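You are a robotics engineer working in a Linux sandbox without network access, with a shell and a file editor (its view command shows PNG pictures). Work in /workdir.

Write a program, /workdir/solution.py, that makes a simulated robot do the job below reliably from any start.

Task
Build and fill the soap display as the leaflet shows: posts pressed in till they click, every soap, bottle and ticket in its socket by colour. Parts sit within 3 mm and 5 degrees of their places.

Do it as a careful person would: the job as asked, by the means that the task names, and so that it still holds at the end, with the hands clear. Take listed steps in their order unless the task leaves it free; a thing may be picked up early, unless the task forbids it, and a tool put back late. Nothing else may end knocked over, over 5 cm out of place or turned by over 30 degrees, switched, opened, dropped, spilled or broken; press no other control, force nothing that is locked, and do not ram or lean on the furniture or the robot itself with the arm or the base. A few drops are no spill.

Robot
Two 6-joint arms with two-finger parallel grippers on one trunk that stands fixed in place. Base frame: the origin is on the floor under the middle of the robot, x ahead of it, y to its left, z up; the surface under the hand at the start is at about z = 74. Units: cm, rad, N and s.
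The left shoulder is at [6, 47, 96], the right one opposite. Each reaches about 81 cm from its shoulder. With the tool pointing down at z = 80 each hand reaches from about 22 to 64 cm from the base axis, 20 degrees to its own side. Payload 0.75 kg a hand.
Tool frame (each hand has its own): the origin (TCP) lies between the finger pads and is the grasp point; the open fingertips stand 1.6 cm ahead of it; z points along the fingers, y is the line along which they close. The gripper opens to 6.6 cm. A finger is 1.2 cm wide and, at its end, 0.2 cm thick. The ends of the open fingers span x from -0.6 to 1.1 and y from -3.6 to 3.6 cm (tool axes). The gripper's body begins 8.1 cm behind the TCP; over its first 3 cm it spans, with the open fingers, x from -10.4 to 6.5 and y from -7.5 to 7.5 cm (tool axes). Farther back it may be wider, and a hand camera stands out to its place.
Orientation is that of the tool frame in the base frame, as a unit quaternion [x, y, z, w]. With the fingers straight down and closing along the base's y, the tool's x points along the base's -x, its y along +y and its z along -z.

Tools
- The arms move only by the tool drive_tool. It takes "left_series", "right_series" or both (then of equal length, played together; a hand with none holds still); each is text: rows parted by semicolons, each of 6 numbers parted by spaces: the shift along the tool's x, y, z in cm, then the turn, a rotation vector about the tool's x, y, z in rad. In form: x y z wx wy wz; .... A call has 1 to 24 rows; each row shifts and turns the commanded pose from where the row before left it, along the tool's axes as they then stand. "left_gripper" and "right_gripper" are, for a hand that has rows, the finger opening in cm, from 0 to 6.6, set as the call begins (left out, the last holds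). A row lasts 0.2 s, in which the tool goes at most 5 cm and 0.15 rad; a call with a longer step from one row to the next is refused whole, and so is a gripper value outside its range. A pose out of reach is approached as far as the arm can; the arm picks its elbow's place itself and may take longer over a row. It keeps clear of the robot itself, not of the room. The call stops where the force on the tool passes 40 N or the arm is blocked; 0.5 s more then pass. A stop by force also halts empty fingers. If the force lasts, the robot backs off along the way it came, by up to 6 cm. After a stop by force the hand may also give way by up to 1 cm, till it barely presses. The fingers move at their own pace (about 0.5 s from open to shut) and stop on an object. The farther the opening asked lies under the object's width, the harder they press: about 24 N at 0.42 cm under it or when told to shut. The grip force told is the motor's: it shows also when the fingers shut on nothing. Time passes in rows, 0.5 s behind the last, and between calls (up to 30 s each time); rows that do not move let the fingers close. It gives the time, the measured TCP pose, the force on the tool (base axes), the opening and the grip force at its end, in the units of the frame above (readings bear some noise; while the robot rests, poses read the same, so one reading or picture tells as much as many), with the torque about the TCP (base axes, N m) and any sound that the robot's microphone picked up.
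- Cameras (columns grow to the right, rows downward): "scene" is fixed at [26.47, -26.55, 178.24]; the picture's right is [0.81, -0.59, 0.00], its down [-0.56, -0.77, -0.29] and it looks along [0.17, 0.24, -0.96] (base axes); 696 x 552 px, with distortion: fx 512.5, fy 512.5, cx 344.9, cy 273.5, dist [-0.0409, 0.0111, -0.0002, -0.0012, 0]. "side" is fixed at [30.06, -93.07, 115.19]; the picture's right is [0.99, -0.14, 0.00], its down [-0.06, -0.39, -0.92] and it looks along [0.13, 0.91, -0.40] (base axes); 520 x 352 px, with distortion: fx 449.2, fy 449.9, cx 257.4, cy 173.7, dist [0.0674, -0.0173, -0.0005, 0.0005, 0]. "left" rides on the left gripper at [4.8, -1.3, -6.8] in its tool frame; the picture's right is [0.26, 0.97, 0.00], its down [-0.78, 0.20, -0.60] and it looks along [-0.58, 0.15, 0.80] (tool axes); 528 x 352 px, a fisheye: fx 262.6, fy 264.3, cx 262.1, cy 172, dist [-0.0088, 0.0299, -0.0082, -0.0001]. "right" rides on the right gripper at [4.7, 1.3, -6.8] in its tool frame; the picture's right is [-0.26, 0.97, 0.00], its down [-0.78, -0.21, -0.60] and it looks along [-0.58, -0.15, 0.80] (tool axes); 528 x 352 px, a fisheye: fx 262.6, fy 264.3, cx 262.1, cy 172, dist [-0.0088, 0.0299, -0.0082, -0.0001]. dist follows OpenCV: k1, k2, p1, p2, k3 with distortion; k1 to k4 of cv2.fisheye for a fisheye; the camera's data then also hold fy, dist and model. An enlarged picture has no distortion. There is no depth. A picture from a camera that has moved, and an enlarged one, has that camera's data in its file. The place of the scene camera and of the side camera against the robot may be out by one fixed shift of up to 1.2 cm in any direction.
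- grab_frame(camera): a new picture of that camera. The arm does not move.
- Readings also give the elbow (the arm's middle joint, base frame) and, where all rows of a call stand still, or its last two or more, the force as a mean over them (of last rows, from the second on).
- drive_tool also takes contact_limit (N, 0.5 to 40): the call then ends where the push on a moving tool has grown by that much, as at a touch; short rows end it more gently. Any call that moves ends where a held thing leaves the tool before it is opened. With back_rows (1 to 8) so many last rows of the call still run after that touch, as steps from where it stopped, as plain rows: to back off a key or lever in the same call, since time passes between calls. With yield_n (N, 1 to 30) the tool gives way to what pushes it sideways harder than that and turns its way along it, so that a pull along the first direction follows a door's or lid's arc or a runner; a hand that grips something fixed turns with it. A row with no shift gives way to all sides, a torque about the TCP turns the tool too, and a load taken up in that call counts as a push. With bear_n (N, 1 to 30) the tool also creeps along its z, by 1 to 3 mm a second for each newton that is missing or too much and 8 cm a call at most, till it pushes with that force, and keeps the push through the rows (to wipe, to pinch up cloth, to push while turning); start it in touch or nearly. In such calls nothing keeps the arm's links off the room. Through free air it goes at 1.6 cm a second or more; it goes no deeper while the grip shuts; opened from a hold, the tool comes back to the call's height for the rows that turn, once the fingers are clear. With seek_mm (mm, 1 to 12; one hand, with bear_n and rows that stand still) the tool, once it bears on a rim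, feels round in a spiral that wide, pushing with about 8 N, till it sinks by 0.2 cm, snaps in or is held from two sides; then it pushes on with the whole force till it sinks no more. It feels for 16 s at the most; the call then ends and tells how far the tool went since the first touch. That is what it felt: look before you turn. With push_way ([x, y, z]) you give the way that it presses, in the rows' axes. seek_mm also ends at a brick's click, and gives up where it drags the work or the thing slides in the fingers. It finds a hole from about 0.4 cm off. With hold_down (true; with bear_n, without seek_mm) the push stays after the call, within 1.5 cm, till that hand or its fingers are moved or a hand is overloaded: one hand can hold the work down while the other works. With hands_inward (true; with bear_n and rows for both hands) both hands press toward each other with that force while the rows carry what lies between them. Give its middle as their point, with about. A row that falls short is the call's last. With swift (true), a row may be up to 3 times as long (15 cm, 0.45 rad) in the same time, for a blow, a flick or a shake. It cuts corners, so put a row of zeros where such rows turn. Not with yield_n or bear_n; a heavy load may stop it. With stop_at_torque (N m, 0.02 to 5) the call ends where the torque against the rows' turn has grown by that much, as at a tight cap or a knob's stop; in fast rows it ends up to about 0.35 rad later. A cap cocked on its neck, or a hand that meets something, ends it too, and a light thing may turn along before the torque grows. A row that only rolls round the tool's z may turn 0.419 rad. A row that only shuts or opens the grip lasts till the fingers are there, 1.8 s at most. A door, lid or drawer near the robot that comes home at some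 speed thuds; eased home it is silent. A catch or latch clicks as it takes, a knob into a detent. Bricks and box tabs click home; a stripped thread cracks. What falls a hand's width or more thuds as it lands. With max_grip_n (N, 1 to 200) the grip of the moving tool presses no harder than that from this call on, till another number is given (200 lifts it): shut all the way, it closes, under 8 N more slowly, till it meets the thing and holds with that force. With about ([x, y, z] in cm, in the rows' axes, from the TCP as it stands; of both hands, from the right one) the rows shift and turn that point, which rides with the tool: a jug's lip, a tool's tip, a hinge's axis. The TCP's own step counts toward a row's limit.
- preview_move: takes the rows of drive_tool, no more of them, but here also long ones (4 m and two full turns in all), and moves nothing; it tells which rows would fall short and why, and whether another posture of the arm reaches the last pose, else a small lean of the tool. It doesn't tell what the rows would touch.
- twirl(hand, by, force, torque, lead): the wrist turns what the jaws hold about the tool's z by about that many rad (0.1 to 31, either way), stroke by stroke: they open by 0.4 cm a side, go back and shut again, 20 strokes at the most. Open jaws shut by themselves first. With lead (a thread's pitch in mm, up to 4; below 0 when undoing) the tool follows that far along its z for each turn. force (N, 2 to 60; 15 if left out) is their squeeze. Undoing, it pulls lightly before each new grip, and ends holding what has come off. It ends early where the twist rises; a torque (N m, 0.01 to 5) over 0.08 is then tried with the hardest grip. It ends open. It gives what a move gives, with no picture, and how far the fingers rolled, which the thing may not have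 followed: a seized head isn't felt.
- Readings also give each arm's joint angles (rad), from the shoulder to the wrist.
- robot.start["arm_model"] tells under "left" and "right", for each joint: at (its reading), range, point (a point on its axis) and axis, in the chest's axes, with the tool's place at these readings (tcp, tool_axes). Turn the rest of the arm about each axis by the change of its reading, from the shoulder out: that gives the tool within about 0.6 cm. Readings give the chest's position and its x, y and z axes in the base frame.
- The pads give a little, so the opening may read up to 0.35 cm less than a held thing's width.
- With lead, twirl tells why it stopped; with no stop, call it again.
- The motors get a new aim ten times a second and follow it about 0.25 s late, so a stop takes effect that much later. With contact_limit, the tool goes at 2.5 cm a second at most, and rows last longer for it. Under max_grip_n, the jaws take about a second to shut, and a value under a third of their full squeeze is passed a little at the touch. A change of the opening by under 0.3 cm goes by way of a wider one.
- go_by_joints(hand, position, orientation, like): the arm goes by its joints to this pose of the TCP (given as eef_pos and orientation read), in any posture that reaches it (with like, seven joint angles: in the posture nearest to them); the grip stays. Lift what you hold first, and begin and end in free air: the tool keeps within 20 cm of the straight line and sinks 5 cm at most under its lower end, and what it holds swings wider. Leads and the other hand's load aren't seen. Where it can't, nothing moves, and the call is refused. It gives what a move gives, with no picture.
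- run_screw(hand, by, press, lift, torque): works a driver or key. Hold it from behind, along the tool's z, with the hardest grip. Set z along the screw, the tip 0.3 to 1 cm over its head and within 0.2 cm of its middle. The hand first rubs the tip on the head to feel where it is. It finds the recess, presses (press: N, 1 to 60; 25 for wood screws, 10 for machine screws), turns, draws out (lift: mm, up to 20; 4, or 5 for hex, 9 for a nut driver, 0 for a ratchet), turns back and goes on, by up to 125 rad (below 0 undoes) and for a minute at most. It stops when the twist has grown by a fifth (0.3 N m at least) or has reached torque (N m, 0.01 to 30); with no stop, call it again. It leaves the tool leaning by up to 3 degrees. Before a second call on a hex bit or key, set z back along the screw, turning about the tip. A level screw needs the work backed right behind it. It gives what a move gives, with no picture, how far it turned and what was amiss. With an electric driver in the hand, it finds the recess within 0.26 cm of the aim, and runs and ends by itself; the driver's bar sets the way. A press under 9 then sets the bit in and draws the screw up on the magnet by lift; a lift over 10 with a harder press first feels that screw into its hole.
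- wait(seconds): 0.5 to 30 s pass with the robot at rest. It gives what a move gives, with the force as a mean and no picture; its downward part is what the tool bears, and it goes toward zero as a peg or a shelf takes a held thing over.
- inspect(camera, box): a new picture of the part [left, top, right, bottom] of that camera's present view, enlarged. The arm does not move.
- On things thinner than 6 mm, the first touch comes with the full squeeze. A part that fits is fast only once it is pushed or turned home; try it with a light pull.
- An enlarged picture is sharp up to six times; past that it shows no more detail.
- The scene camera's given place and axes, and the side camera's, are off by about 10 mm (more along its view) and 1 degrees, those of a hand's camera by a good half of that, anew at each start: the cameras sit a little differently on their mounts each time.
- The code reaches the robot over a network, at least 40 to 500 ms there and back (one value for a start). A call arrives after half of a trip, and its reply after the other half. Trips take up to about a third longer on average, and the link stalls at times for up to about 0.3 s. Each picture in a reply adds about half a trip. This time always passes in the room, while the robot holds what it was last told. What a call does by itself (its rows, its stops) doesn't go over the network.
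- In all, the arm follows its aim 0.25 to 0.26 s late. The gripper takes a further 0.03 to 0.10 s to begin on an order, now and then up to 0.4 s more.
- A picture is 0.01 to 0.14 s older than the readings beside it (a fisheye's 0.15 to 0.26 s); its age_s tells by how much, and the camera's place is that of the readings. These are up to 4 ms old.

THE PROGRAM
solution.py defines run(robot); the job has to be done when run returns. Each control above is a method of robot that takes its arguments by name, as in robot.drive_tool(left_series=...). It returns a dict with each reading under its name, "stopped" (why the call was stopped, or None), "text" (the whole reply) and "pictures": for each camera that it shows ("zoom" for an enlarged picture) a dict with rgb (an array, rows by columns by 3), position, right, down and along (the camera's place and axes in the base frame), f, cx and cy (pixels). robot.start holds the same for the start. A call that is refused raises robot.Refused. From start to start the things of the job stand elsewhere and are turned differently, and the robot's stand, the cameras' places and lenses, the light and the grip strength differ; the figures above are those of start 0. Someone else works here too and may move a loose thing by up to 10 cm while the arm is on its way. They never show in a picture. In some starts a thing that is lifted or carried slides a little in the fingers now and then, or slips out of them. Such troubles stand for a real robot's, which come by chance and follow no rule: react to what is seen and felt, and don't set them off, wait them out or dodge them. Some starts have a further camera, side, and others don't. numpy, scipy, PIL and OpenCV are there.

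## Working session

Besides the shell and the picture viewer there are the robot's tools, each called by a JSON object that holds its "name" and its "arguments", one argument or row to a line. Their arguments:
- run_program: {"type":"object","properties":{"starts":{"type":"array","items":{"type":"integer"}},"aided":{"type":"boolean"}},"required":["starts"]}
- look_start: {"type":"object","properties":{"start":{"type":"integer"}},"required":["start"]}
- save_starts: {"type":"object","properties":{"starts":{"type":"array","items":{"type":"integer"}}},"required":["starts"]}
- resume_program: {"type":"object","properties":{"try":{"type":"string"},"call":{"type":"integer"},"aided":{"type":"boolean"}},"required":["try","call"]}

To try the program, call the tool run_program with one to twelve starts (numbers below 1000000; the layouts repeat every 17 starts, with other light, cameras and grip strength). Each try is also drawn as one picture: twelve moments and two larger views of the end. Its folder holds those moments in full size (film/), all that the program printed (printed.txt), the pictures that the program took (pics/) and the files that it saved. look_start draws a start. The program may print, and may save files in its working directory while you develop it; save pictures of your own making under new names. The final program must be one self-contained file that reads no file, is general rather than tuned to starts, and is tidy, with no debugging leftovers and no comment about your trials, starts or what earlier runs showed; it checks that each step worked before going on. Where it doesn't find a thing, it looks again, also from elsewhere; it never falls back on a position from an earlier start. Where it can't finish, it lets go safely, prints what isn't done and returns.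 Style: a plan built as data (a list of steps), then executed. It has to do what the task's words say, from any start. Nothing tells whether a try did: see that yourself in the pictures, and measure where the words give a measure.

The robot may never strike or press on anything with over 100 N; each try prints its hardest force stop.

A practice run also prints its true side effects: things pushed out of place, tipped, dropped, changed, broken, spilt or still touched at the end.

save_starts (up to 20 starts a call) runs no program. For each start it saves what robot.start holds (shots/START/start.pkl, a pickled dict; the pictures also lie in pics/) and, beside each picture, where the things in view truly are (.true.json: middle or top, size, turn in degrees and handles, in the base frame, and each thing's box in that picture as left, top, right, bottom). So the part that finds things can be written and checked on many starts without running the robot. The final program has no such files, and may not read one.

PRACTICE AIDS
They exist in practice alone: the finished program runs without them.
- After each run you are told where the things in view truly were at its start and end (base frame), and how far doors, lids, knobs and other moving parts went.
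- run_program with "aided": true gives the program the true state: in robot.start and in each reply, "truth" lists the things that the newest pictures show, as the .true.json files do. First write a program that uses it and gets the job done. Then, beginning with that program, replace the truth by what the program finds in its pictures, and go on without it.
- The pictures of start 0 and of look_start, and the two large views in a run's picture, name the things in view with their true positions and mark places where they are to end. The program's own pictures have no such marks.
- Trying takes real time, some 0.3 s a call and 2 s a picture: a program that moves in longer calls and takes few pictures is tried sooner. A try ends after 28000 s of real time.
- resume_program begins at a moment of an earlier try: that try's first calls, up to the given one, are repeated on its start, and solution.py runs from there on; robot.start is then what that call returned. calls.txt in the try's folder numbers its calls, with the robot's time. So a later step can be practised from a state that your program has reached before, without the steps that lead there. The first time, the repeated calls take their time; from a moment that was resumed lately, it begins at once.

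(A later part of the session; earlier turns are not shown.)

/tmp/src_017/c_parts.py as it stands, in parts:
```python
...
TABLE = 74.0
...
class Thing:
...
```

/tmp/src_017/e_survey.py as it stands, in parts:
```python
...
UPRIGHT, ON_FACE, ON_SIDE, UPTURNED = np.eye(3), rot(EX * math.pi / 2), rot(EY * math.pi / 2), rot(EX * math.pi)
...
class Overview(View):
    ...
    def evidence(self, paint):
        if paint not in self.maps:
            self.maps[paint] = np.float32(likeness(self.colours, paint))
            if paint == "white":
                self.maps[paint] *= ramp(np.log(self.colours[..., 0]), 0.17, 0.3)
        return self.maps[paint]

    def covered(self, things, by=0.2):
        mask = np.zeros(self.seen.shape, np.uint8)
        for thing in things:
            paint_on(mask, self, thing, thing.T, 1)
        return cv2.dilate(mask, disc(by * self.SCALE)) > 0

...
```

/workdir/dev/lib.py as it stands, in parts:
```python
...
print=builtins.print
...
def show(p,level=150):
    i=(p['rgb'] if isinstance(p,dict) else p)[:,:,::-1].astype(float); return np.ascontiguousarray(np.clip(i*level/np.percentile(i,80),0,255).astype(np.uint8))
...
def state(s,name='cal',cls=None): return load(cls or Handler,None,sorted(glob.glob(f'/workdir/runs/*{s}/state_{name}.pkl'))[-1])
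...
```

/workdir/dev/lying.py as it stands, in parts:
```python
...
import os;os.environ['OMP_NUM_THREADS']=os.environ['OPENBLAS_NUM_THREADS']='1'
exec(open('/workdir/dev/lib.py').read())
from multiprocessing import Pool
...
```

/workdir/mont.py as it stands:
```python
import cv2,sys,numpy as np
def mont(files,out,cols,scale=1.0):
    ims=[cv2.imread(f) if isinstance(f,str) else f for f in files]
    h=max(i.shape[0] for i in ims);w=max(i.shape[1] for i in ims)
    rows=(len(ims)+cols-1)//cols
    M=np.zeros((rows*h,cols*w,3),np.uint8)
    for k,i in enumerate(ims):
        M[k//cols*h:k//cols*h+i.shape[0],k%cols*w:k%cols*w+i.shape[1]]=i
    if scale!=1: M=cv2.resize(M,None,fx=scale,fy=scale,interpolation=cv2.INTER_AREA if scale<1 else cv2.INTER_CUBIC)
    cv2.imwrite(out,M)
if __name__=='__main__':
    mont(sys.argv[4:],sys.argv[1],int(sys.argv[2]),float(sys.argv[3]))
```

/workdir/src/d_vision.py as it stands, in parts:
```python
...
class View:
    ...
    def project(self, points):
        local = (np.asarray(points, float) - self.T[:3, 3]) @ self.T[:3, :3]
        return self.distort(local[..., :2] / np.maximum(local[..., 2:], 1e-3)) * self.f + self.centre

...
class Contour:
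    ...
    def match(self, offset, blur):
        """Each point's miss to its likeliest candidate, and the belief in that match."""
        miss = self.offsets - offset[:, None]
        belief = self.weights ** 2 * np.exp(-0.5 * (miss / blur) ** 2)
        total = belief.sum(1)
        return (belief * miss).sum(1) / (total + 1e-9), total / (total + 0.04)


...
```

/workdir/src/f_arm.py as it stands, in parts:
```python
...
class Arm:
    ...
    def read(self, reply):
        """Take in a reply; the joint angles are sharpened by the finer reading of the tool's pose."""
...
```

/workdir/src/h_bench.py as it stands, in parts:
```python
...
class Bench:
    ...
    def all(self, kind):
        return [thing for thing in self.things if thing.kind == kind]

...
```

```bash
cd /workdir && python3 mont.py v/a.png 3 1 runs/019_start188/fit/0637_s_0.jpg runs/019_start192/fit/0431_s_0.jpg runs/019_start198/fit/0645_s_0.jpg; dev/tr 019_start188 0 640 bottle; dev/tr 019_start188 628 640
```

```text
0 ('bottle shelf', 36.0, -10.3, 74.9, -87.0, 0) ('orange hand wash bottle', 51.8, 34.0, 78.6, 101.0, 0)
312 ('bottle shelf', 36.1, -10.3, 74.9, -87.0, 0)
313 ('bottle shelf', 36.2, -10.3, 78.6, -88.0, 0)
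314 ('bottle shelf', 36.0, -10.5, 81.3, -88.0, 1)
315 ('bottle shelf', 48.4, -17.9, 89.1, -174.0, 47)
316 ('bottle shelf', 53.1, -10.2, 88.7, -96.0, 0)
317 ('bottle shelf', 53.6, -10.4, 86.2, -96.0, 0)
318 ('bottle shelf', 53.6, -10.4, 86.1, -96.0, 0)
320 ('bottle shelf', 53.7, -10.5, 83.7, -97.0, 0)
322 ('bottle shelf', 53.7, -10.5, 83.3, -97.0, 1)
323 ('bottle shelf', 53.8, -10.4, 83.1, -97.0, 2)
325 ('bottle shelf', 53.8, -10.6, 82.6, -97.0, 0)
326 ('bottle shelf', 53.8, -10.5, 82.6, -97.0, 0)
369 ('bottle shelf', 50.6, -12.3, 82.6, -106.0, 0)
370 ('bottle shelf', 46.9, -14.5, 82.6, -116.0, 0)
371 ('bottle shelf', 46.7, -14.7, 82.6, -116.0, 0)
372 ('bottle shelf', 46.6, -14.7, 82.6, -117.0, 0)
385 ('bottle shelf', 44.8, -13.3, 82.6, -131.0, 0)
386 ('bottle shelf', 42.5, -9.3, 82.6, -150.0, 1)
387 ('bottle shelf', 41.6, -5.3, 82.6, -166.0, 1)
388 ('bottle shelf', 41.8, -4.1, 82.6, -171.0, 1)
389 ('bottle shelf', 41.8, -4.1, 82.6, -171.0, 0)
575 ('bottle shelf', 41.9, -4.1, 82.6, -171.0, 0)
628 inspe left
629 drive ('r', 1, [39.75, -9.53, 107.59], [-5.2, -7.5, -3.6], 2.2, '', '')
630 go_by ('r', 1, [35.1, -23.53, 117.93], [5.0, 4.7, 5.1], 2.2, '', '')
631 go_by ('r', 1, [36.03, -16.83, 104.91], [0.1, 1.2, 3.7], 2.2, '', '')
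632 drive ('r', 2, [36.02, -16.9, 104.76], [0.9, 1.9, 3.6], 6.61, '', '')
633 drive ('l', 2, [43.33, 7.57, 101.29], [-0.9, 0.2, -0.8], 4.7, '', '')
634 go_by ('l', 1, [40.96, 25.8, 96.0], [6.7, -3.5, -2.6], 4.7, '', '')
635 go_by ('l', 1, [65.66, 34.07, 83.48], [-10.0, -0.9, 3.3], 4.7, '', '')
636 drive ('l', 3, [65.72, 34.1, 81.6], [3.6, 1.6, -1.2], 4.7, '', '')
637 grab_ left
638 go_by ('r', 1, [30.02, -77.16, 108.1], [-4.6, 7.5, -4.1], 6.61, '', '')
639 drive ('l', 1, [65.69, 34.15, 83.52], [10.0, -0.5, -5.4], 4.7, '', '')
640 go_by ('l', 1, [65.18, 60.89, 102.43], [8.8, 2.7, -3.4], 4.7, '', '')
```

View /workdir/v/a.png

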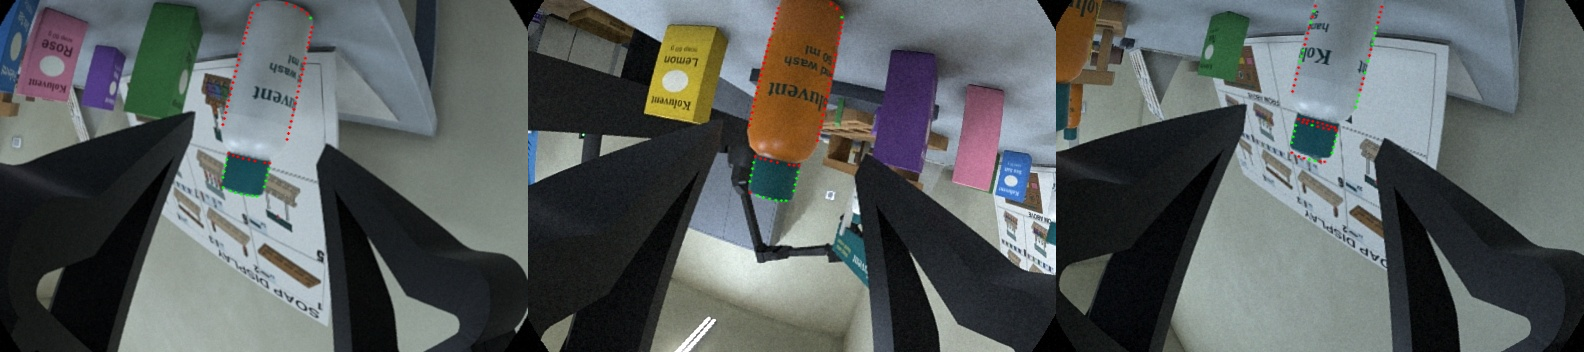

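```bash
cd /workdir && cat mont.py; cat src/e_survey.py src/c_parts.py; cat dev/lib.py
```

```text
import cv2,sys,numpy as np
def mont(files,out,cols,scale=1.0):
    ims=[cv2.imread(f) if isinstance(f,str) else f for f in files]
    h=max(i.shape[0] for i in ims);w=max(i.shape[1] for i in ims)
    rows=(len(ims)+cols-1)//cols
    M=np.zeros((rows*h,cols*w,3),np.uint8)
    for k,i in enumerate(ims):
        M[k//cols*h:k//cols*h+i.shape[0],k%cols*w:k%cols*w+i.shape[1]]=i
    if scale!=1: M=cv2.resize(M,None,fx=scale,fy=scale,interpolation=cv2.INTER_AREA if scale<1 else cv2.INTER_CUBIC)
    cv2.imwrite(out,M)
if __name__=='__main__':
    mont(sys.argv[4:],sys.argv[1],int(sys.argv[2]),float(sys.argv[3]))


# ---------------------------------------------------------------- finding things from above

UPRIGHT, ON_FACE, ON_SIDE, UPTURNED = np.eye(3), rot(EX * math.pi / 2), rot(EY * math.pi / 2), rot(EX * math.pi)


def paint_on(image, view, thing, T, value=None, offset=0, shrink=1):
    """Draw a thing's silhouette; without a value, each of its hulls gets its own number."""
    hulls = [apply(T, points) for points, _ in thing.shape.hulls]
    for i in np.argsort([-norm(hull.mean(0) - view.T[:3, 3]) for hull in hulls]):
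        pixels = (view.project(hulls[i]) + 0.5) / shrink - 0.5 - offset
        cv2.fillConvexPoly(image, cv2.convexHull(np.int32(8 * pixels)), int(i + 1) if value is None else value, shift=3)


def disc(radius):
    return cv2.getStructuringElement(cv2.MORPH_ELLIPSE, (2 * int(radius) + 1,) * 2)


class Overview(View):
    """The fixed camera's pictures joined into one that looks straight down from the same place."""

    SCALE = 9  # pixels to a cm of table
    FAR_LEFT, EXTENT = np.array([115.0, 80.0]), (150, 104)

    def __init__(self, views):
        eye = views[0].T[:3, 3]
        f, centre = self.SCALE * (eye[2] - TABLE), self.SCALE * (self.FAR_LEFT - eye[:2])
        columns, rows = np.meshgrid(*(np.arange(self.SCALE * n) / self.SCALE for n in self.EXTENT))
        self.x, self.y = np.float32(self.FAR_LEFT[0] - rows), np.float32(self.FAR_LEFT[1] - columns)
        points = np.dstack([self.x, self.y, np.full(rows.shape, TABLE)])[1::3, 1::3]
        rgb = np.zeros((*rows.shape, 3), np.uint8)
        for view in views:
            pixels = cv2.resize(view.project(points), None, fx=3, fy=3)
            seen = view.shows(pixels, 1)
            rgb[seen] = view.sample(pixels, view.rgb)[seen]
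        self.seen = rgb.any(2)
        middle = (np.abs(self.x - 50) < 20) & (np.abs(self.y) < 35) & self.seen
        super().__init__({"rgb": rgb, "position": eye, "right": -EY, "down": -EX, "along": -EZ,
                          "f": f, "cx": centre[1], "cy": centre[0]}, commonest_grey(rgb[middle][::7]))
        self.maps = {}

    def evidence(self, paint):
        if paint not in self.maps:
            self.maps[paint] = np.float32(likeness(self.colours, paint))
            if paint == "white":
                self.maps[paint] *= ramp(np.log(self.colours[..., 0]), 0.17, 0.3)
        return self.maps[paint]

    def covered(self, things, by=0.2):
        mask = np.zeros(self.seen.shape, np.uint8)
        for thing in things:
            paint_on(mask, self, thing, thing.T, 1)
        return cv2.dilate(mask, disc(by * self.SCALE)) > 0

    def clutter(self, where):
        """Boxes round whatever else stands in a part of the picture."""
        a, b, light = np.moveaxis(np.log(self.colours) @ OPPONENT.T, -1, 0)
        odd = np.uint8(where & ((np.hypot(a, b) > 0.25) | (light < -0.55) | (light > 0.25)))
        odd = cv2.morphologyEx(cv2.morphologyEx(odd, cv2.MORPH_CLOSE, disc(4)), cv2.MORPH_OPEN, disc(9))
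        boxes = []
        for outline in cv2.findContours(odd, cv2.RETR_EXTERNAL, cv2.CHAIN_APPROX_SIMPLE)[0]:
            middle, size, turn = cv2.minAreaRect(np.float32(self.on_level(outline[:, 0], TABLE + 1)[:, :2]))
            boxes.append((pose([*middle, TABLE + 2.5], about_z(math.radians(turn))), np.array([*size, 5]) / 2))
        return boxes

    def match(self, thing, rests, where, count=3):
        """The best poses (score, T) of a thing's silhouette on its paint, given its ways (R, level) to rest."""
        paints = thing.paints
        size = np.sort(2 * thing.shape.blocks[0][1])
        shrink = 6 if size[1] > 20 else 3 if size[2] > 10 and size[1] > 3 else 2 if size[2] > 4 else 1
        maps = {paint: cv2.resize(self.evidence(paint) * where, None, fx=1 / shrink, fy=1 / shrink,
                                  interpolation=cv2.INTER_AREA) for paint in set(paints)}
        blobs = cv2.morphologyEx(np.uint8(self.evidence(paints[-1]) * where > 0.5), cv2.MORPH_CLOSE, disc(3))
        stats = cv2.connectedComponentsWithStats(blobs)[2][1:]
        area = stats[:, 4] / self.SCALE ** 2
        stats = stats[(area > min(0.3 * size[0], 0.06 * size[1]) * size[2]) & (area < 7 * size[1] * size[2])]
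        found = []
        for left, top, width, height, _ in stats[np.argsort(-stats[:, 4])[:10]]:
            centre = np.array([left + width / 2, top + height / 2])
            for R, level in rests:
                xy = self.on_level(centre, level + np.abs(R[2]) @ thing.shape.blocks[0][1])
                round_one = thing.shape.drums and R[2, 2] > 0.9
                poses = [thing.resting(about_z(yaw) @ R, xy, level)
                         for yaw in np.arange(0, 0.01 if round_one else 2 * math.pi, 1.1 / min(size[2], 25))]
                found.append(max((self.slide(thing, T, paints, maps, shrink, np.array([width, height]) / 2 + 40)
                                  for T in poses), key=lambda f: f[0]))
        return sorted(found, key=lambda f: -f[0])[:count]

    def slide(self, thing, T, paints, maps, shrink, reach):
        pixels = self.project(apply(T, np.vstack([points for points, _ in thing.shape.hulls]))) / shrink
        corner = np.floor(pixels.min(0)) - 5
        labels = np.zeros(np.int32(pixels.max(0) + 7 - corner)[::-1], np.uint8)
        paint_on(labels, self, thing, T, None, corner, shrink)
        reach = np.int32(reach / shrink)
        score = 0
        for paint, image in maps.items():
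            inside = np.float32(np.isin(labels, [i + 1 for i, p in enumerate(paints) if p == paint]))
            around = cv2.dilate(inside, disc(4)) - inside
            window = cv2.warpAffine(image, np.c_[np.eye(2), reach - corner], tuple(labels.shape[::-1] + 2 * reach),
                                    flags=cv2.INTER_NEAREST)
            share = 1 if len(maps) == 1 else 0.3 if paint == thing.paint else 0.7
            score += share * cv2.matchTemplate(window, inside / (inside.sum() + 1) - around / (around.sum() + 1), cv2.TM_CCORR)
        _, best, _, place = cv2.minMaxLoc(score)
        middle = apply(T, thing.shape.blocks[0][0])
        return best, shifted(T, self.on_level(self.project(middle) + shrink * (place - reach), middle[2]) - middle)


# ---------------------------------------------------------------- the kit

TABLE = 74.0


class Shape:
    """A rigid part: solid blocks, and points along its edges with the two faces that meet there."""

    def __init__(self, spacing):
        self.spacing = spacing
        self.blocks = []
        self.drums = []
        self.hulls = []
        self.edges = np.zeros((0, 10))

    def edge(self, a, b, face, other, rim=False):
        count = max(3, int(norm(b - a) / self.spacing))
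        points = a + np.outer((np.arange(count) + 0.8) / (count + 0.6), b - a)
        self.edges = np.vstack([self.edges, np.c_[points, np.tile([*face, *other, rim], (count, 1))]])

    def block(self, middle, size, joined=()):
        """A box; `joined` lists its faces (axis, sign) that lie against another block."""
        middle, half = np.array(middle, float), np.array(size) / 2
        self.blocks.append((middle, half))
        self.hulls.append((middle + CORNERS * half, None))
        E = np.eye(3)
        for k, s, t in itertools.product(range(3), (-1, 1), (-1, 1)):
            i, j = (k + 1) % 3, (k + 2) % 3
            if (i, s) not in joined and (j, t) not in joined:
                centre = middle + (s * E[i] + t * E[j]) * half
                self.edge(centre - E[k] * half, centre + E[k] * half, s * E[i], t * E[j])
        return self

    def erase(self, middle, size):
        """Drop the edge points where two blocks meet flush."""
        self.edges = self.edges[np.any(np.abs(self.edges[:, :3] - middle) > np.array(size) / 2, axis=1)]

    def pocket(self, middle, size):
        half = np.array([*size, 0]) / 2
        for out, along in ((EX, EY), (-EX, EY), (EY, EX), (-EY, EX)):
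            self.edge(middle + (out - along) * half, middle + (out + along) * half, EZ, -out, rim=True)

    def ring(self, middle, radius, face, rim):
        for a in np.linspace(0, 2 * math.pi, 24, endpoint=False):
            out = about_z(a)[:, 0]
            self.edges = np.vstack([self.edges, [*(middle + radius * out), *face, *(-out if rim else out), rim]])

    def drum(self, low, high, radius, paint=None):
        self.drums.append((low, high, radius, paint))
        self.blocks.append((EZ * (low + high) / 2, np.array([0.9 * radius, 0.9 * radius, (high - low) / 2])))
        circle = radius * np.array([about_z(a)[:, 0] for a in np.arange(12) * math.pi / 6])
        self.hulls.append((np.vstack([circle + low * EZ, circle + high * EZ]), paint))
        return self


# The base's frame lies in its top face, x to the right and y to the back; parts have theirs in their foot.
SUPPORT_SLOTS = [(-12.3, 2.6), (12.3, 2.6)]
POST_HOLES = [(-8.0, 6.6), (8.0, 6.6)]
COLUMNS = [-11.2, -5.6, 0.0, 5.6, 11.2]
SOAP_ROW, TICKET_ROW = -2.9, -6.7
BOTTLE_WELLS = [-8.1, -2.7, 2.7, 8.1]


def kit():
    base = Shape(0.8).block((0, 0, -1.1), (29.0, 16.4, 2.2))
    for (sx, sy), (px, py) in zip(SUPPORT_SLOTS, POST_HOLES):
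        base.pocket((sx, sy, 0), (1.28, 3.28))
        base.pocket((px, py, 0), (1.28, 1.06))
    for x in COLUMNS:
        base.pocket((x, SOAP_ROW, 0), (4.16, 2.76))
        base.pocket((x, TICKET_ROW, 0), (3.4, 0.6))
    shelf = Shape(0.7).block((0, 0, 0.9), (28.4, 5.2, 1.8))
    for x, _ in SUPPORT_SLOTS:
        shelf.pocket((x, 0, 1.8), (1.32, 3.32))
    for x in BOTTLE_WELLS:
        shelf.ring((x, 0, 1.8), 1.68, EZ, rim=True)
    support = Shape(0.3).block((0, 0, 2.75), (1.2, 5.2, 5.5))
    support.block((0, 0, -0.55), (1.2, 3.2, 1.1), joined=[(2, 1)]).block((0, 0, 6.05), (1.2, 3.2, 1.1), joined=[(2, -1)])
    support.erase((0, 0, 2.75), (2.0, 3.2, 5.6))
    post = Shape(0.4).block((0, 0, 9.65), (1.6, 1.4, 19.3)).block((0, 0, -0.6), (1.2, 1.0, 1.2), joined=[(2, 1)])
    post.erase((0, 0, 19.3), (2.0, 2.0, 0.1))
    for y in (-0.525, 0.525):
        post.block((0, y, 20.4), (1.6, 0.35, 2.2), joined=[(2, -1)])
    bottle = Shape(0.3).drum(0, 6.6, 1.6).drum(7.6, 9.2, 1.05, "teal")
    for height, radius, face in ((0.08, 1.55, -EZ), (7.6, 1.05, -EZ), (9.2, 1.05, EZ)):
        bottle.ring(height * EZ, radius, face, rim=False)
    leaflet = Shape(1.5).block((0, 0.1, 14.85), (42.0, 0.2, 29.7))
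    return {"base": base, "shelf": shelf, "support": support, "post": post, "bottle": bottle, "leaflet": leaflet,
            "header": Shape(0.6).block((0, 0, 3.5), (22.0, 0.6, 7.0)),
            "soap": Shape(0.35).block((0, 0, 3.3), (4.0, 2.6, 6.6)),
            "ticket": Shape(0.2).block((0, 0, 1.7), (3.3, 0.5, 3.4)),
            "rack": Shape(0.8).block((0, 0, 0.7), (18.4, 5.2, 1.4)),
            "stand": Shape(0.8).block((0, 0, 1.0), (12.0, 3.2, 2.0))}


SHAPES = kit()


class Thing:
    def __init__(self, kind, paint, T=None):
        self.kind, self.paint, self.T = kind, paint, T
        self.shape = SHAPES[kind]
        self.paints = [own or paint for _, own in self.shape.hulls]

    def __repr__(self):
        return f"{self.paint} {self.kind}"

    def boxes(self, T=None):
        T = self.T if T is None else T
        return [(T @ pose(middle), half) for middle, half in self.shape.blocks]

    def corners(self, T=None):
        return np.vstack([apply(frame, CORNERS * half) for frame, half in self.boxes(T)])

    def middle(self):
        return apply(self.T, self.shape.blocks[0][0])

    def resting(self, R, xy, level=TABLE):
        """The pose in which it lies, turned by R, with its middle over xy."""
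        lowest = min((points @ R[2]).min() for points, _ in self.shape.hulls)
        return pose([*(xy[:2] - R[:2] @ self.shape.blocks[0][0]), level - lowest], R)
import glob,pickle,sys,os,json
for _f in sorted(glob.glob('/workdir/src/*.py')): exec(compile(open(_f).read(),_f,'exec'))
exec(compile(open('/workdir/dev/rec.py').read(),'rec','exec'))
print=builtins.print
def log(*a): print(*a)
def snap(*a): pass
sys.path.insert(0,'/workdir')
from mont import mont
np.set_printoptions(precision=3,suppress=True,linewidth=200)
def calls(run):
    f=open(glob.glob(f'/workdir/runs/*{run}')[0]+'/calls.pkl','rb');out=[]
    while True:
        try: out.append(pickle.load(f))
        except Exception: return out
def pic(c,cam=None):
    p=c[2]['pictures'];p=dict(p[cam] if cam else list(p.values())[0])
    p['rgb']=cv2.imdecode(p['rgb'],1);return p
def show(p,level=150):
    i=(p['rgb'] if isinstance(p,dict) else p)[:,:,::-1].astype(float); return np.ascontiguousarray(np.clip(i*level/np.percentile(i,80),0,255).astype(np.uint8))
def chains(st):
    ch=pose(st['chest position'],np.array(st['chest axes']).T)
    return {s:Chain(st['arm_model'][s],ch) for s in('left','right')}
def readT(r,s): return pose(r[s+'_eef_pos'],Rotation.from_quat(r[s+'_orientation']).as_matrix())
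def draw(fit,view,scale=1):
    im=cv2.resize(show(view.rgb),None,fx=scale,fy=scale,interpolation=cv2.INTER_CUBIC)
    for c in fit.contours:
        if c.view is view:
            for p,b in zip(view.project(apply(c.thing.T,c.points)),c.belief):
                cv2.circle(im,tuple((((p+.5)*scale-.5)*8).astype(int)),8,(0,255,0) if b>.4 else (0,0,255),-1,cv2.LINE_AA,3)
    return im
def truth_things(tr):
    out=[]
    for t in tr:
        n=t['name'].split();R=about_z(np.radians(t['yaw']));c=np.array(t['centre'])
        foot=c-[0,0,t['size'][2]/2]
        if n[-1]=='base': out.append(Thing('base','wood',pose(c+[0,0,1.1],R)))
        elif n[-1]=='shelf': out.append(Thing('shelf','wood',pose(foot,R)))
        elif n[-1]=='board': out.append(Thing('header','teal',pose(foot,R)))
        elif n[-1]=='box': out.append(Thing('soap',n[0],pose(foot,R)))
        elif n[-1]=='ticket': out.append(Thing('ticket',n[0],pose(foot,R)))
    return out
def readq(ch,r,h):
    T=readT(r,h);q=np.array(r[h+'_joint angles'])[JOINTS]
    W=np.r_[[1/.006]*3,[1/.0006]*3];J=ch.jacobian(q)*W[:,None]
    return q+np.linalg.solve(J.T@J+np.eye(6)/.0004**2,J.T@(W*gap(ch.forward(q),T)))
def rect(v,O,a,b,ra,rb,s,gam=1):
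    A,B=np.meshgrid(np.arange(*ra,1/s),np.arange(*rb,1/s));im=v.sample(v.project(np.array(O,float)+A[...,None]*a+B[...,None]*b),v.rgb)
    im=np.clip((im[...,::-1]/150.)**gam*255,0,255).astype(np.uint8).copy()
    for i in range(int(np.ceil(ra[0])),int(ra[1])+1):
        for j in range(int(np.ceil(rb[0])),int(rb[1])+1):
            if s>8 or i%10==j%10==0: cv2.circle(im,(int((i-ra[0])*s),int((j-rb[0])*s)),2 if i%5==0 and j%5==0 else int(s>15),(0,0,255) if i==0 or j==0 else (0,255,255),-1)
    return im
class Replay:
    """replays recorded calls in order (skipping those of other names)"""
    class Refused(Exception): pass
    def __init__(s,run):
        s.C=calls(run);s.i=0;s.start=s.dec(s.C[0][2])
    def dec(s,r):
        r=dict(r)
        if r.get('pictures'): r['pictures']={c:dict(p,rgb=cv2.imdecode(p['rgb'],1)) for c,p in r['pictures'].items()}
        return r
    def __getattr__(s,name):
        def call(**k):
            s.i+=1
            while s.C[s.i][0]!=name: s.i+=1
            return s.dec(s.C[s.i][2])
        return call
def state(s,name='cal',cls=None): return load(cls or Handler,None,sorted(glob.glob(f'/workdir/runs/*{s}/state_{name}.pkl'))[-1])
def plan_pic(b,extra=(),bg=True,sc=.45):
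    top=b.top;im=show(top.rgb) if bg else np.full(top.rgb.shape,200,np.uint8)
    for boxes,col in [(b.clutter,(0,0,255)),([x for t in b.things for x in t.boxes()],(0,120,0))]+list(extra):
        for T,h in boxes:
            P=apply(T,CORNERS*h);P[:,2]=TABLE
            cv2.polylines(im,[cv2.convexHull(np.int32(top.project(P)))],True,col,2)
    return cv2.resize(im[250:,250:],None,fx=sc,fy=sc,interpolation=cv2.INTER_AREA)
class Pics:
    """a robot that hands out the pictures taken just before call n"""
    def __init__(s,C,n):
        s.P={};i=n
        while C[i][0] in('grab_frame','inspect'): s.P[C[i][1]['camera']]=C[i];i-=1
    def grab_frame(s,camera,box=None): return {'pictures':{camera:pic(s.P[camera]),'zoom':pic(s.P[camera])}}
    inspect=grab_frame
def at_state(run,n,C=None):
    w=load(Job,None,glob.glob(f'/workdir/runs/*{run}')[0]+f'/state_{n}.pkl');r=Pics(C or calls(run),n)
    for o in (*w.arms,w.bench.scene): o.robot=r
    V={}
    for a in w.arms:
        if a.side in r.P: V[a.side]=a.view();V[a.side].hidden_by+=w.other(a).boxes()
    if 'scene' in r.P: V['scene']=w.bench.scene.picture();V['scene'].hidden_by=w.arms[0].boxes()+w.arms[1].boxes()
    return w,V
def states(run): return sorted(int(f.split('_')[-1][:-4]) for f in glob.glob(f'/workdir/runs/*{run}/state_[0-9]*.pkl'))
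class Seq:
    """hands out the recorded replies after call n, in order"""
    class Refused(Exception): pass
    def __init__(s,run,n):
        s.f=open(glob.glob(f'/workdir/runs/*{run}')[-1]+'/calls.pkl','rb');s.n=n
        for _ in range(n+1): pickle.load(s.f)
    def __getattr__(s,name):
        def call(**k):
            while True:
                c=pickle.load(s.f);s.n+=1
                if c[0]==name and c[1].get('camera')==k.get('camera'): return Replay.dec(None,c[2])
        return call
def top_at(run,st,n):
    w=state(run,st,Job);w.bench.scene.robot=Seq(run,n);return w,w.bench.scene.overview()
```

```bash
cd /workdir && cat src/d_vision.py
```

```text
# ---------------------------------------------------------------- pictures

# hue and its tolerance (degrees), least and most saturation, all measured against the grey table
PAINTS = {"wood": (33, 16, 0.22, 0.92), "orange": (36, 8, 0.76, 3.0), "yellow": (53, 9, 0.62, 3.0),
          "green": (115, 28, 0.2, 1.0), "teal": (182, 14, 0.3, 3.0), "blue": (210, 14, 0.33, 3.0),
          "purple": (274, 25, 0.22, 1.2), "pink": (-12, 22, 0.2, 0.9)}
OPPONENT = np.array([[2, -1, -1] / np.sqrt(6), [0, 1, -1] / np.sqrt(2), [1 / 3] * 3], np.float32)


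def ramp(x, middle, width):
    return np.clip((x - middle) / width + 0.5, 0, 1)


def likeness(colours, paint, slack=1.0):
    """How much colours (relative to the table's) look like a paint, from 0 to 1; more slack allows for shade."""
    a, b, light = np.moveaxis(np.log(colours) @ OPPONENT.T, -1, 0)
    saturation = np.hypot(a, b)
    if paint == "white":
        return ramp(saturation, 0.24, -0.1) * ramp(light, -0.75 * slack, 0.3)
    if paint == "dark":
        return ramp(saturation, 0.26, -0.1) * ramp(light, -0.45, -0.2)
    if paint == "black":
        return ramp(saturation, 0.26, -0.1) * ramp(light, -1.15, -0.3)
    hue, tolerance, least, most = PAINTS[paint]
    off = np.abs(wrap(np.degrees(np.arctan2(b, a)) - hue, 360))
    return ramp(off, tolerance * slack, -7) * ramp(saturation, least / slack ** 0.6, 0.12) * ramp(saturation, most, -0.15)


def commonest_grey(pixels):
    pixels = pixels.reshape(-1, 3) + 4.0
    saturation = np.linalg.norm(np.log(pixels) @ OPPONENT[:2].T, axis=1)
    pixels = pixels[saturation <= max(0.3, np.percentile(saturation, 10))]
    return np.median(pixels[pixels.sum(1) >= np.median(pixels.sum(1))], axis=0)


class View:
    """A picture with its camera, whose pose T is refined as things are recognised in it."""

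    def __init__(self, picture, grey=None):
        self.rgb = np.asarray(picture["rgb"])
        axes = np.c_[picture["right"], picture["down"], picture["along"]]
        self.T = pose(picture["position"], Rotation.from_matrix(axes).as_matrix())
        self.f = np.array([picture["f"], picture.get("fy", picture["f"])], float)
        self.centre = np.array([picture["cx"], picture["cy"]], float)
        self.k = np.array(picture.get("dist", np.zeros(5)), float)
        self.fisheye = picture.get("model") == "fisheye"
        self.size = np.array(self.rgb.shape[1::-1])
        self.grey = commonest_grey(cv2.blur(self.rgb, (5, 5))[::4, ::4]) if grey is None else grey
        self.colours = (cv2.GaussianBlur(self.rgb.astype(np.float32), (0, 0), 0.7) + 4) / np.float32(self.grey)
        self.hidden_by = []

    def distort(self, xy):
        k, r2 = self.k, np.sum(xy * xy, -1, keepdims=True)
        if self.fisheye:
            r = np.sqrt(r2) + 1e-9
            t = np.arctan(r)
            return xy / r * t * np.polyval([*k[3::-1], 1], t * t)
        r2 = np.minimum(r2, 2.0)
        return xy * np.polyval([k[4], k[1], k[0], 1], r2) + 2 * xy * (xy @ k[[3, 2]])[..., None] + r2 * k[[3, 2]]

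    def project(self, points):
        local = (np.asarray(points, float) - self.T[:3, 3]) @ self.T[:3, :3]
        return self.distort(local[..., :2] / np.maximum(local[..., 2:], 1e-3)) * self.f + self.centre

    def rays(self, pixels):
        wanted = (np.asarray(pixels, float) - self.centre) / self.f
        xy = wanted.copy()
        for _ in range(20):
            xy += wanted - self.distort(xy)
        return unit(np.concatenate([xy, np.ones_like(xy[..., :1])], -1)) @ self.T[:3, :3].T

    def on_level(self, pixels, z):
        rays = self.rays(pixels)
        return self.T[:3, 3] + rays * (z - self.T[2, 3]) / rays[..., 2:]

    def shows(self, pixels, margin=3):
        return np.all((pixels > margin) & (pixels < self.size - 1 - margin), axis=-1)

    def frame_round(self, points, shape):
        """The box, a sixth of `shape` at least, to enlarge for a closer look at some points."""
        pixels = self.project(points)
        half = np.ones(2) * shape / 2 * np.clip(((np.ptp(pixels, axis=0) + 16) / shape).max(), 1 / 6, 1)
        middle = np.clip((pixels.max(0) + pixels.min(0)) / 2, half, self.size - half)
        return [int(v) for v in np.r_[middle - half, middle + half]]

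    def sample(self, pixels, image=None):
        image = self.colours if image is None else image
        return cv2.remap(image, pixels.astype(np.float32), None, cv2.INTER_LINEAR, borderMode=cv2.BORDER_REPLICATE)


def blocked(eye, points, boxes):
    """Which points are hidden from the eye by any of the boxes."""
    hit = np.zeros(len(points), bool)
    for T, half in boxes:
        start = (eye - T[:3, 3]) @ T[:3, :3]
        way = (points - eye) @ T[:3, :3] + 1e-9
        a, b = (-half - start) / way, (half - start) / way
        enter, leave = np.minimum(a, b).max(1), np.maximum(a, b).min(1)
        hit |= (enter < leave) & (enter < 1) & (enter > 0)
    return hit


OUTLINE, CREASE, RIM = 0, 1, 2


class Contour:
    """The points of a thing's edges that a view should show, and the picture's evidence across them."""

    def __init__(self, view, thing, boxes):
        self.view, self.thing = view, thing
        eye = apply(inv(thing.T), view.T[:3, 3])
        E = thing.shape.edges
        points, one, two = E[:, :3], E[:, 3:6], E[:, 6:9]
        sight = unit(eye - points)
        first, second = np.sum(sight * one, 1), np.sum(sight * two, 1)
        rim = E[:, 9] > 0
        keep = np.where(rim, first > 0.15, np.maximum(first, second) > 0.08)
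        inward = np.where((rim | (first > second))[:, None], -two, -one)
        sort = np.where(rim, RIM, np.where(np.minimum(first, second) > 0.02, CREASE, OUTLINE))
        facing = np.where(sort == CREASE, np.minimum(first, second), np.maximum(first, second))
        rows = [np.c_[points, np.cross(one, two), inward, sort, facing][keep]]
        for (low, high, radius, _), side in itertools.product(thing.shape.drums, (-1, 1)):
            out = about_z(heading(eye) + side * math.acos(min(1, radius / norm(eye[:2]))))[:, 0]
            for z in np.arange(low + 0.3, high - 0.2, thing.shape.spacing):
                rows.append([[*(radius * out + z * EZ), *EZ, *-out, OUTLINE, 1]])
        rows = np.vstack(rows)
        world = apply(thing.T, rows[:, :3])
        pixels = view.project(world)
        along = view.project(apply(thing.T, rows[:, :3] + 0.01 * rows[:, 3:6])) - pixels
        inside = view.project(apply(thing.T, rows[:, :3] + 0.01 * rows[:, 6:9])) - pixels
        normals = unit(along[:, ::-1] * [1, -1])
        normals *= -np.sign(np.sum(normals * inside, 1, keepdims=True) + 1e-12)
        shortened = np.linalg.norm(np.cross(rows[:, 3:6], unit(eye - rows[:, :3])), axis=1)
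        keep = np.diff(np.rint(np.cumsum(shortened)), prepend=0) > 0
        keep &= view.shows(pixels) & ((world - view.T[:3, 3]) @ view.T[:3, 2] > 1)
        keep[keep] = ~blocked(view.T[:3, 3], world[keep], boxes)
        self.points, self.pixels, self.normals = rows[keep, :3], pixels[keep], normals[keep]
        self.sort, self.paints = rows[keep, 9], np.full(len(self.points), thing.paint, object)
        self.sheen = 0.6 * ramp(rows[keep, 10:], 0.45, -0.3)  # a face seen aslant mirrors other colours
        for low, _, _, paint in thing.shape.drums[1:]:
            self.paints[self.points[:, 2] >= low] = paint

    def scan(self, reach):
        """Score each offset along each normal as the place of the edge."""
        self.reach = reach = int(reach)
        offsets = np.arange(-reach - 3, reach + 4)
        line = self.pixels[:, None] + offsets[:, None] * self.normals[:, None]
        side = 1.5 * (self.normals[:, ::-1] * [1, -1])[:, None]
        colours = sum(self.view.sample(line + k * side) for k in (-1, 0, 1)) / 3
        step = colours[:, 4:-2] - colours[:, 2:-4]
        self.slope = np.linalg.norm(step, axis=2)
        contrast = self.slope / (np.linalg.norm(colours[:, 3:-3], axis=2) + 0.25)
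        own, shaded = np.zeros((2, *colours.shape[:2]), np.float32)
        for paint in set(self.paints):
            rows = self.paints == paint
            own[rows], shaded[rows] = likeness(colours[rows], paint), likeness(colours[rows], paint, 1.7)
        either = np.maximum(np.maximum(own, 0.7 * shaded), self.sheen)
        inner, outer = np.maximum(either[:, :-6], either[:, 1:-5]), np.minimum(own[:, 6:], own[:, 5:-1])
        sort = self.sort[:, None]
        distinct = np.where(np.isin(self.paints, ("white", "wood")), 0.4, 0.9)[:, None]
        weight = np.where(sort == OUTLINE, 1 - distinct * outer, np.where(sort == CREASE, 0.6 * np.minimum(either[:, 6:], either[:, 5:-1]), step.sum(2) < 0))
        finger = np.where(sort == RIM, 0, 0.7 * likeness(colours[:, 6:], "black"))
        strength = np.clip(contrast - 0.012, 0, None)
        self.score = strength / (strength + 0.06) * inner * weight * (1 - finger)
        return self

    def pick(self, count=3):
        """Keep the best few edge candidates of each point, to a fraction of a pixel."""
        before, at, after = self.slope[:, :-2], self.slope[:, 1:-1], self.slope[:, 2:]
        score = np.where((at > before) & (at >= after), self.score[:, 1:-1], 0)
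        place = np.arange(1 - self.reach, self.reach) + np.clip(
            0.5 * (after - before) / np.maximum(2 * at - before - after, 1e-6), -0.5, 0.5)
        best = np.argsort(-score, axis=1)[:, :count]
        self.offsets, self.weights = np.take_along_axis(place, best, 1), np.take_along_axis(score, best, 1)
        return self

    def moved(self):
        """The points' present places, their offsets from where they were scanned, and its gradient."""
        world = apply(self.thing.T, self.points)
        nearby = world + np.vstack([np.zeros(3), 0.01 * np.eye(3)])[:, None]
        offsets = np.sum((self.view.project(nearby) - self.pixels) * self.normals, -1)
        return world, offsets[0], (offsets[1:] - offsets[0]).T / 0.01

    def match(self, offset, blur):
        """Each point's miss to its likeliest candidate, and the belief in that match."""
        miss = self.offsets - offset[:, None]
        belief = self.weights ** 2 * np.exp(-0.5 * (miss / blur) ** 2)
        total = belief.sum(1)
        return (belief * miss).sum(1) / (total + 1e-9), total / (total + 0.04)


def contours(views, things, around):
    found = []
    for thing in things:
        boxes = [(T, half * (0.72, 0.72, 0.97) if other is thing and thing.shape.drums else half - 0.03)
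                 for other in around for T, half in other.boxes()]
        found += [Contour(view, thing, boxes + view.hidden_by) for view in views]
    return [c for c in found if len(c.points) > 2]


def leverage(lever):
    """The matrix that turns a small step of a body into that of a point of it."""
    return np.block([[np.eye(3), np.cross(np.eye(3), lever).T], [np.zeros((3, 3)), np.eye(3)]])


def spread(shift, turn, frame=np.eye(4), origin=None):
    """The covariance of a pose at `origin` that may shift and turn by so much along and about a frame's axes."""
    M = leverage(np.zeros(3) if origin is None else origin - frame[:3, 3]) @ np.kron(np.eye(2), frame[:3, :3])
    return M * np.r_[np.broadcast_to(shift, 3), np.broadcast_to(turn, 3)] ** 2 @ M.T


def twist_rows(world, gradient, origin):
    return np.c_[gradient, np.cross(world - origin, gradient)]


def search(body, covariance, found, caution=0.002):
    """Move a view or thing to the pose within its uncertainty that lays most contour on edges."""
    if not found:
        return
    sign = -1 if isinstance(body, View) else 1
    root = np.linalg.cholesky(covariance)
    J = np.vstack([sign * twist_rows(*c.moved()[::2], body.T[:3, 3]) for c in found]) @ root
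    reach = int(np.clip(3 * np.percentile(np.linalg.norm(J, axis=1), 80), 6, 90))
    every = 1 + len(J) // 350
    score = np.vstack([c.scan(reach).score for c in found]).astype(np.float32)[::every]
    J = J[::every]
    random, rows = np.random.default_rng(0), np.arange(len(J))
    tries, width = np.zeros((1, 6)), 1.2
    for count in (2500, 1000, 800, 600):
        blur = max(1, int(reach * width / 14))
        soft = cv2.blur(cv2.dilate(score, np.ones((1, 2 * blur - 1))), (2 * blur + 1, 1))
        soft[:, [0, -1]] = 0
        tries = np.vstack([tries, tries[random.integers(len(tries), size=count)] + width * random.normal(size=(count, 6))])
        columns = np.clip(tries @ J.T + reach + 0.5, 0, 2 * reach).astype(int)
        merit = soft[rows, columns].mean(1) - caution * (1 + 40 / len(J)) * np.sum(tries ** 2, 1)
        tries, width = tries[np.argsort(-merit)[:12]], width * 0.4
    body.T = nudged(body.T, root @ tries[0])


class Fit:
    """Adjusts views and things, each within its covariance, till the things' edges lie on the pictures'.

    A body with a carrier is held to its prior pose relative to that carrier.
    """

    def __init__(self, views, things, free, around, priors=None, carriers=None, reaches=(8, 4)):
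        self.slots = {body: slice(6 * i, 6 * i + 6) for i, body in enumerate(free)}
        priors, carriers = {body: (priors or {}).get(body, body.T) for body in free}, carriers or {}
        stiffness = {body: np.linalg.inv(covariance) for body, covariance in free.items()}
        for reach in reaches:
            self.contours = [c.scan(reach).pick() for c in contours(views, things, around)]
            for blur in np.geomspace(reach / 2.5, max(0.7, reach / 7), 4):
                H, pull = np.zeros((6 * len(free),) * 2), np.zeros(6 * len(free))
                for body, slot in self.slots.items():
                    J, prior, carrier = np.eye(len(pull))[slot], priors[body], carriers.get(body)
                    if carrier:
                        prior = carrier.T @ inv(priors[carrier]) @ prior
                        J[:, self.slots[carrier]] = -leverage(body.T[:3, 3] - carrier.T[:3, 3])
                    H += J.T @ stiffness[body] @ J
                    pull += J.T @ stiffness[body] @ gap(body.T, prior)
                for c in self.contours:
                    world, offset, gradient = c.moved()
                    c.miss, c.belief = c.match(offset, blur)
                    J = np.zeros((len(world), len(pull)))
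                    for body, sign in ((c.view, -1), (c.thing, 1)):
                        if body in free:
                            J[:, self.slots[body]] = sign * twist_rows(world, gradient, body.T[:3, 3])
                    weighted = J.T * c.belief / (blur ** 2 + 0.02 ** 2 * np.sum(gradient ** 2, 1))
                    H += weighted @ J
                    pull += weighted @ c.miss
                self.covariance = np.linalg.inv(H)
                step = self.covariance @ pull
                for body, slot in self.slots.items():
                    body.T = nudged(body.T, step[slot])

    def support(self, *bodies):
        """The share and the number of the contour points of these things or views that found an edge."""
        beliefs = [c.belief for c in self.contours if all(b is c.thing or b is c.view for b in bodies)]
        found = np.concatenate(beliefs + [np.zeros(1)]) > 0.4
        return found.mean(), int(found.sum())

    def doubt(self, body):
        return self.covariance[self.slots[body], self.slots[body]]
```

```bash
cd /workdir && cat > /tmp/t.py <<'E'
exec(open('/workdir/dev/lib.py').read())
ims=[]
for run in ('019_start188','019_start192'):
    w=state(run,'cal',Job);b=w.bench;top=b.top
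    im=show(top.rgb)
    for t in b.all('bottle'):
        print(run,t,t.T[:3,3])
        p=top.project(t.T[:3,3]);cv2.putText(im,t.paint[0],tuple(np.int32(p)),0,1,(0,0,255),2)
    ims.append(im[300:900,250:800])
    for paint in ('orange','white'):
        th=Thing('bottle',paint);where=top.seen&~top.covered([t for t in b.things if t.kind in('leaflet','header')])&(top.x<82)
        print(paint,[(round(s,2),T[:2,3].round(0).tolist()) for s,T in top.match(th,[(UPRIGHT,TABLE)],where,6)])
    ims.append(cv2.cvtColor(np.uint8(255*top.evidence('orange')),cv2.COLOR_GRAY2BGR)[300:900,250:800])
mont(ims,'v/a.png',4,.8)
E
python3 /tmp/t.py
```

```text
019_start188 orange bottle [48.818 18.972 74.   ]
019_start188 orange bottle [69.044 30.048 73.999]
019_start188 white bottle [44.874 26.122 73.999]
019_start188 white bottle [51.821 33.104 74.   ]
orange [(0.59, [49.0, 19.0]), (0.49, [69.0, 30.0]), (0.49, [52.0, 33.0]), (0.4, [45.0, 26.0])]
white [(0.52, [69.0, 30.0]), (0.42, [45.0, 26.0]), (0.41, [45.0, 26.0]), (0.3, [52.0, 33.0])]
019_start192 orange bottle [55.586 36.72  73.999]
019_start192 orange bottle [61.037 25.591 73.999]
019_start192 white bottle [45.291 35.155 73.999]
019_start192 white bottle [38.837 31.288 74.001]
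orange [(0.64, [56.0, 37.0]), (0.51, [61.0, 26.0]), (0.47, [39.0, 31.0]), (0.32, [45.0, 35.0])]
white [(0.54, [61.0, 26.0]), (0.43, [56.0, 37.0]), (0.32, [45.0, 35.0]), (0.25, [39.0, 31.0])]
```

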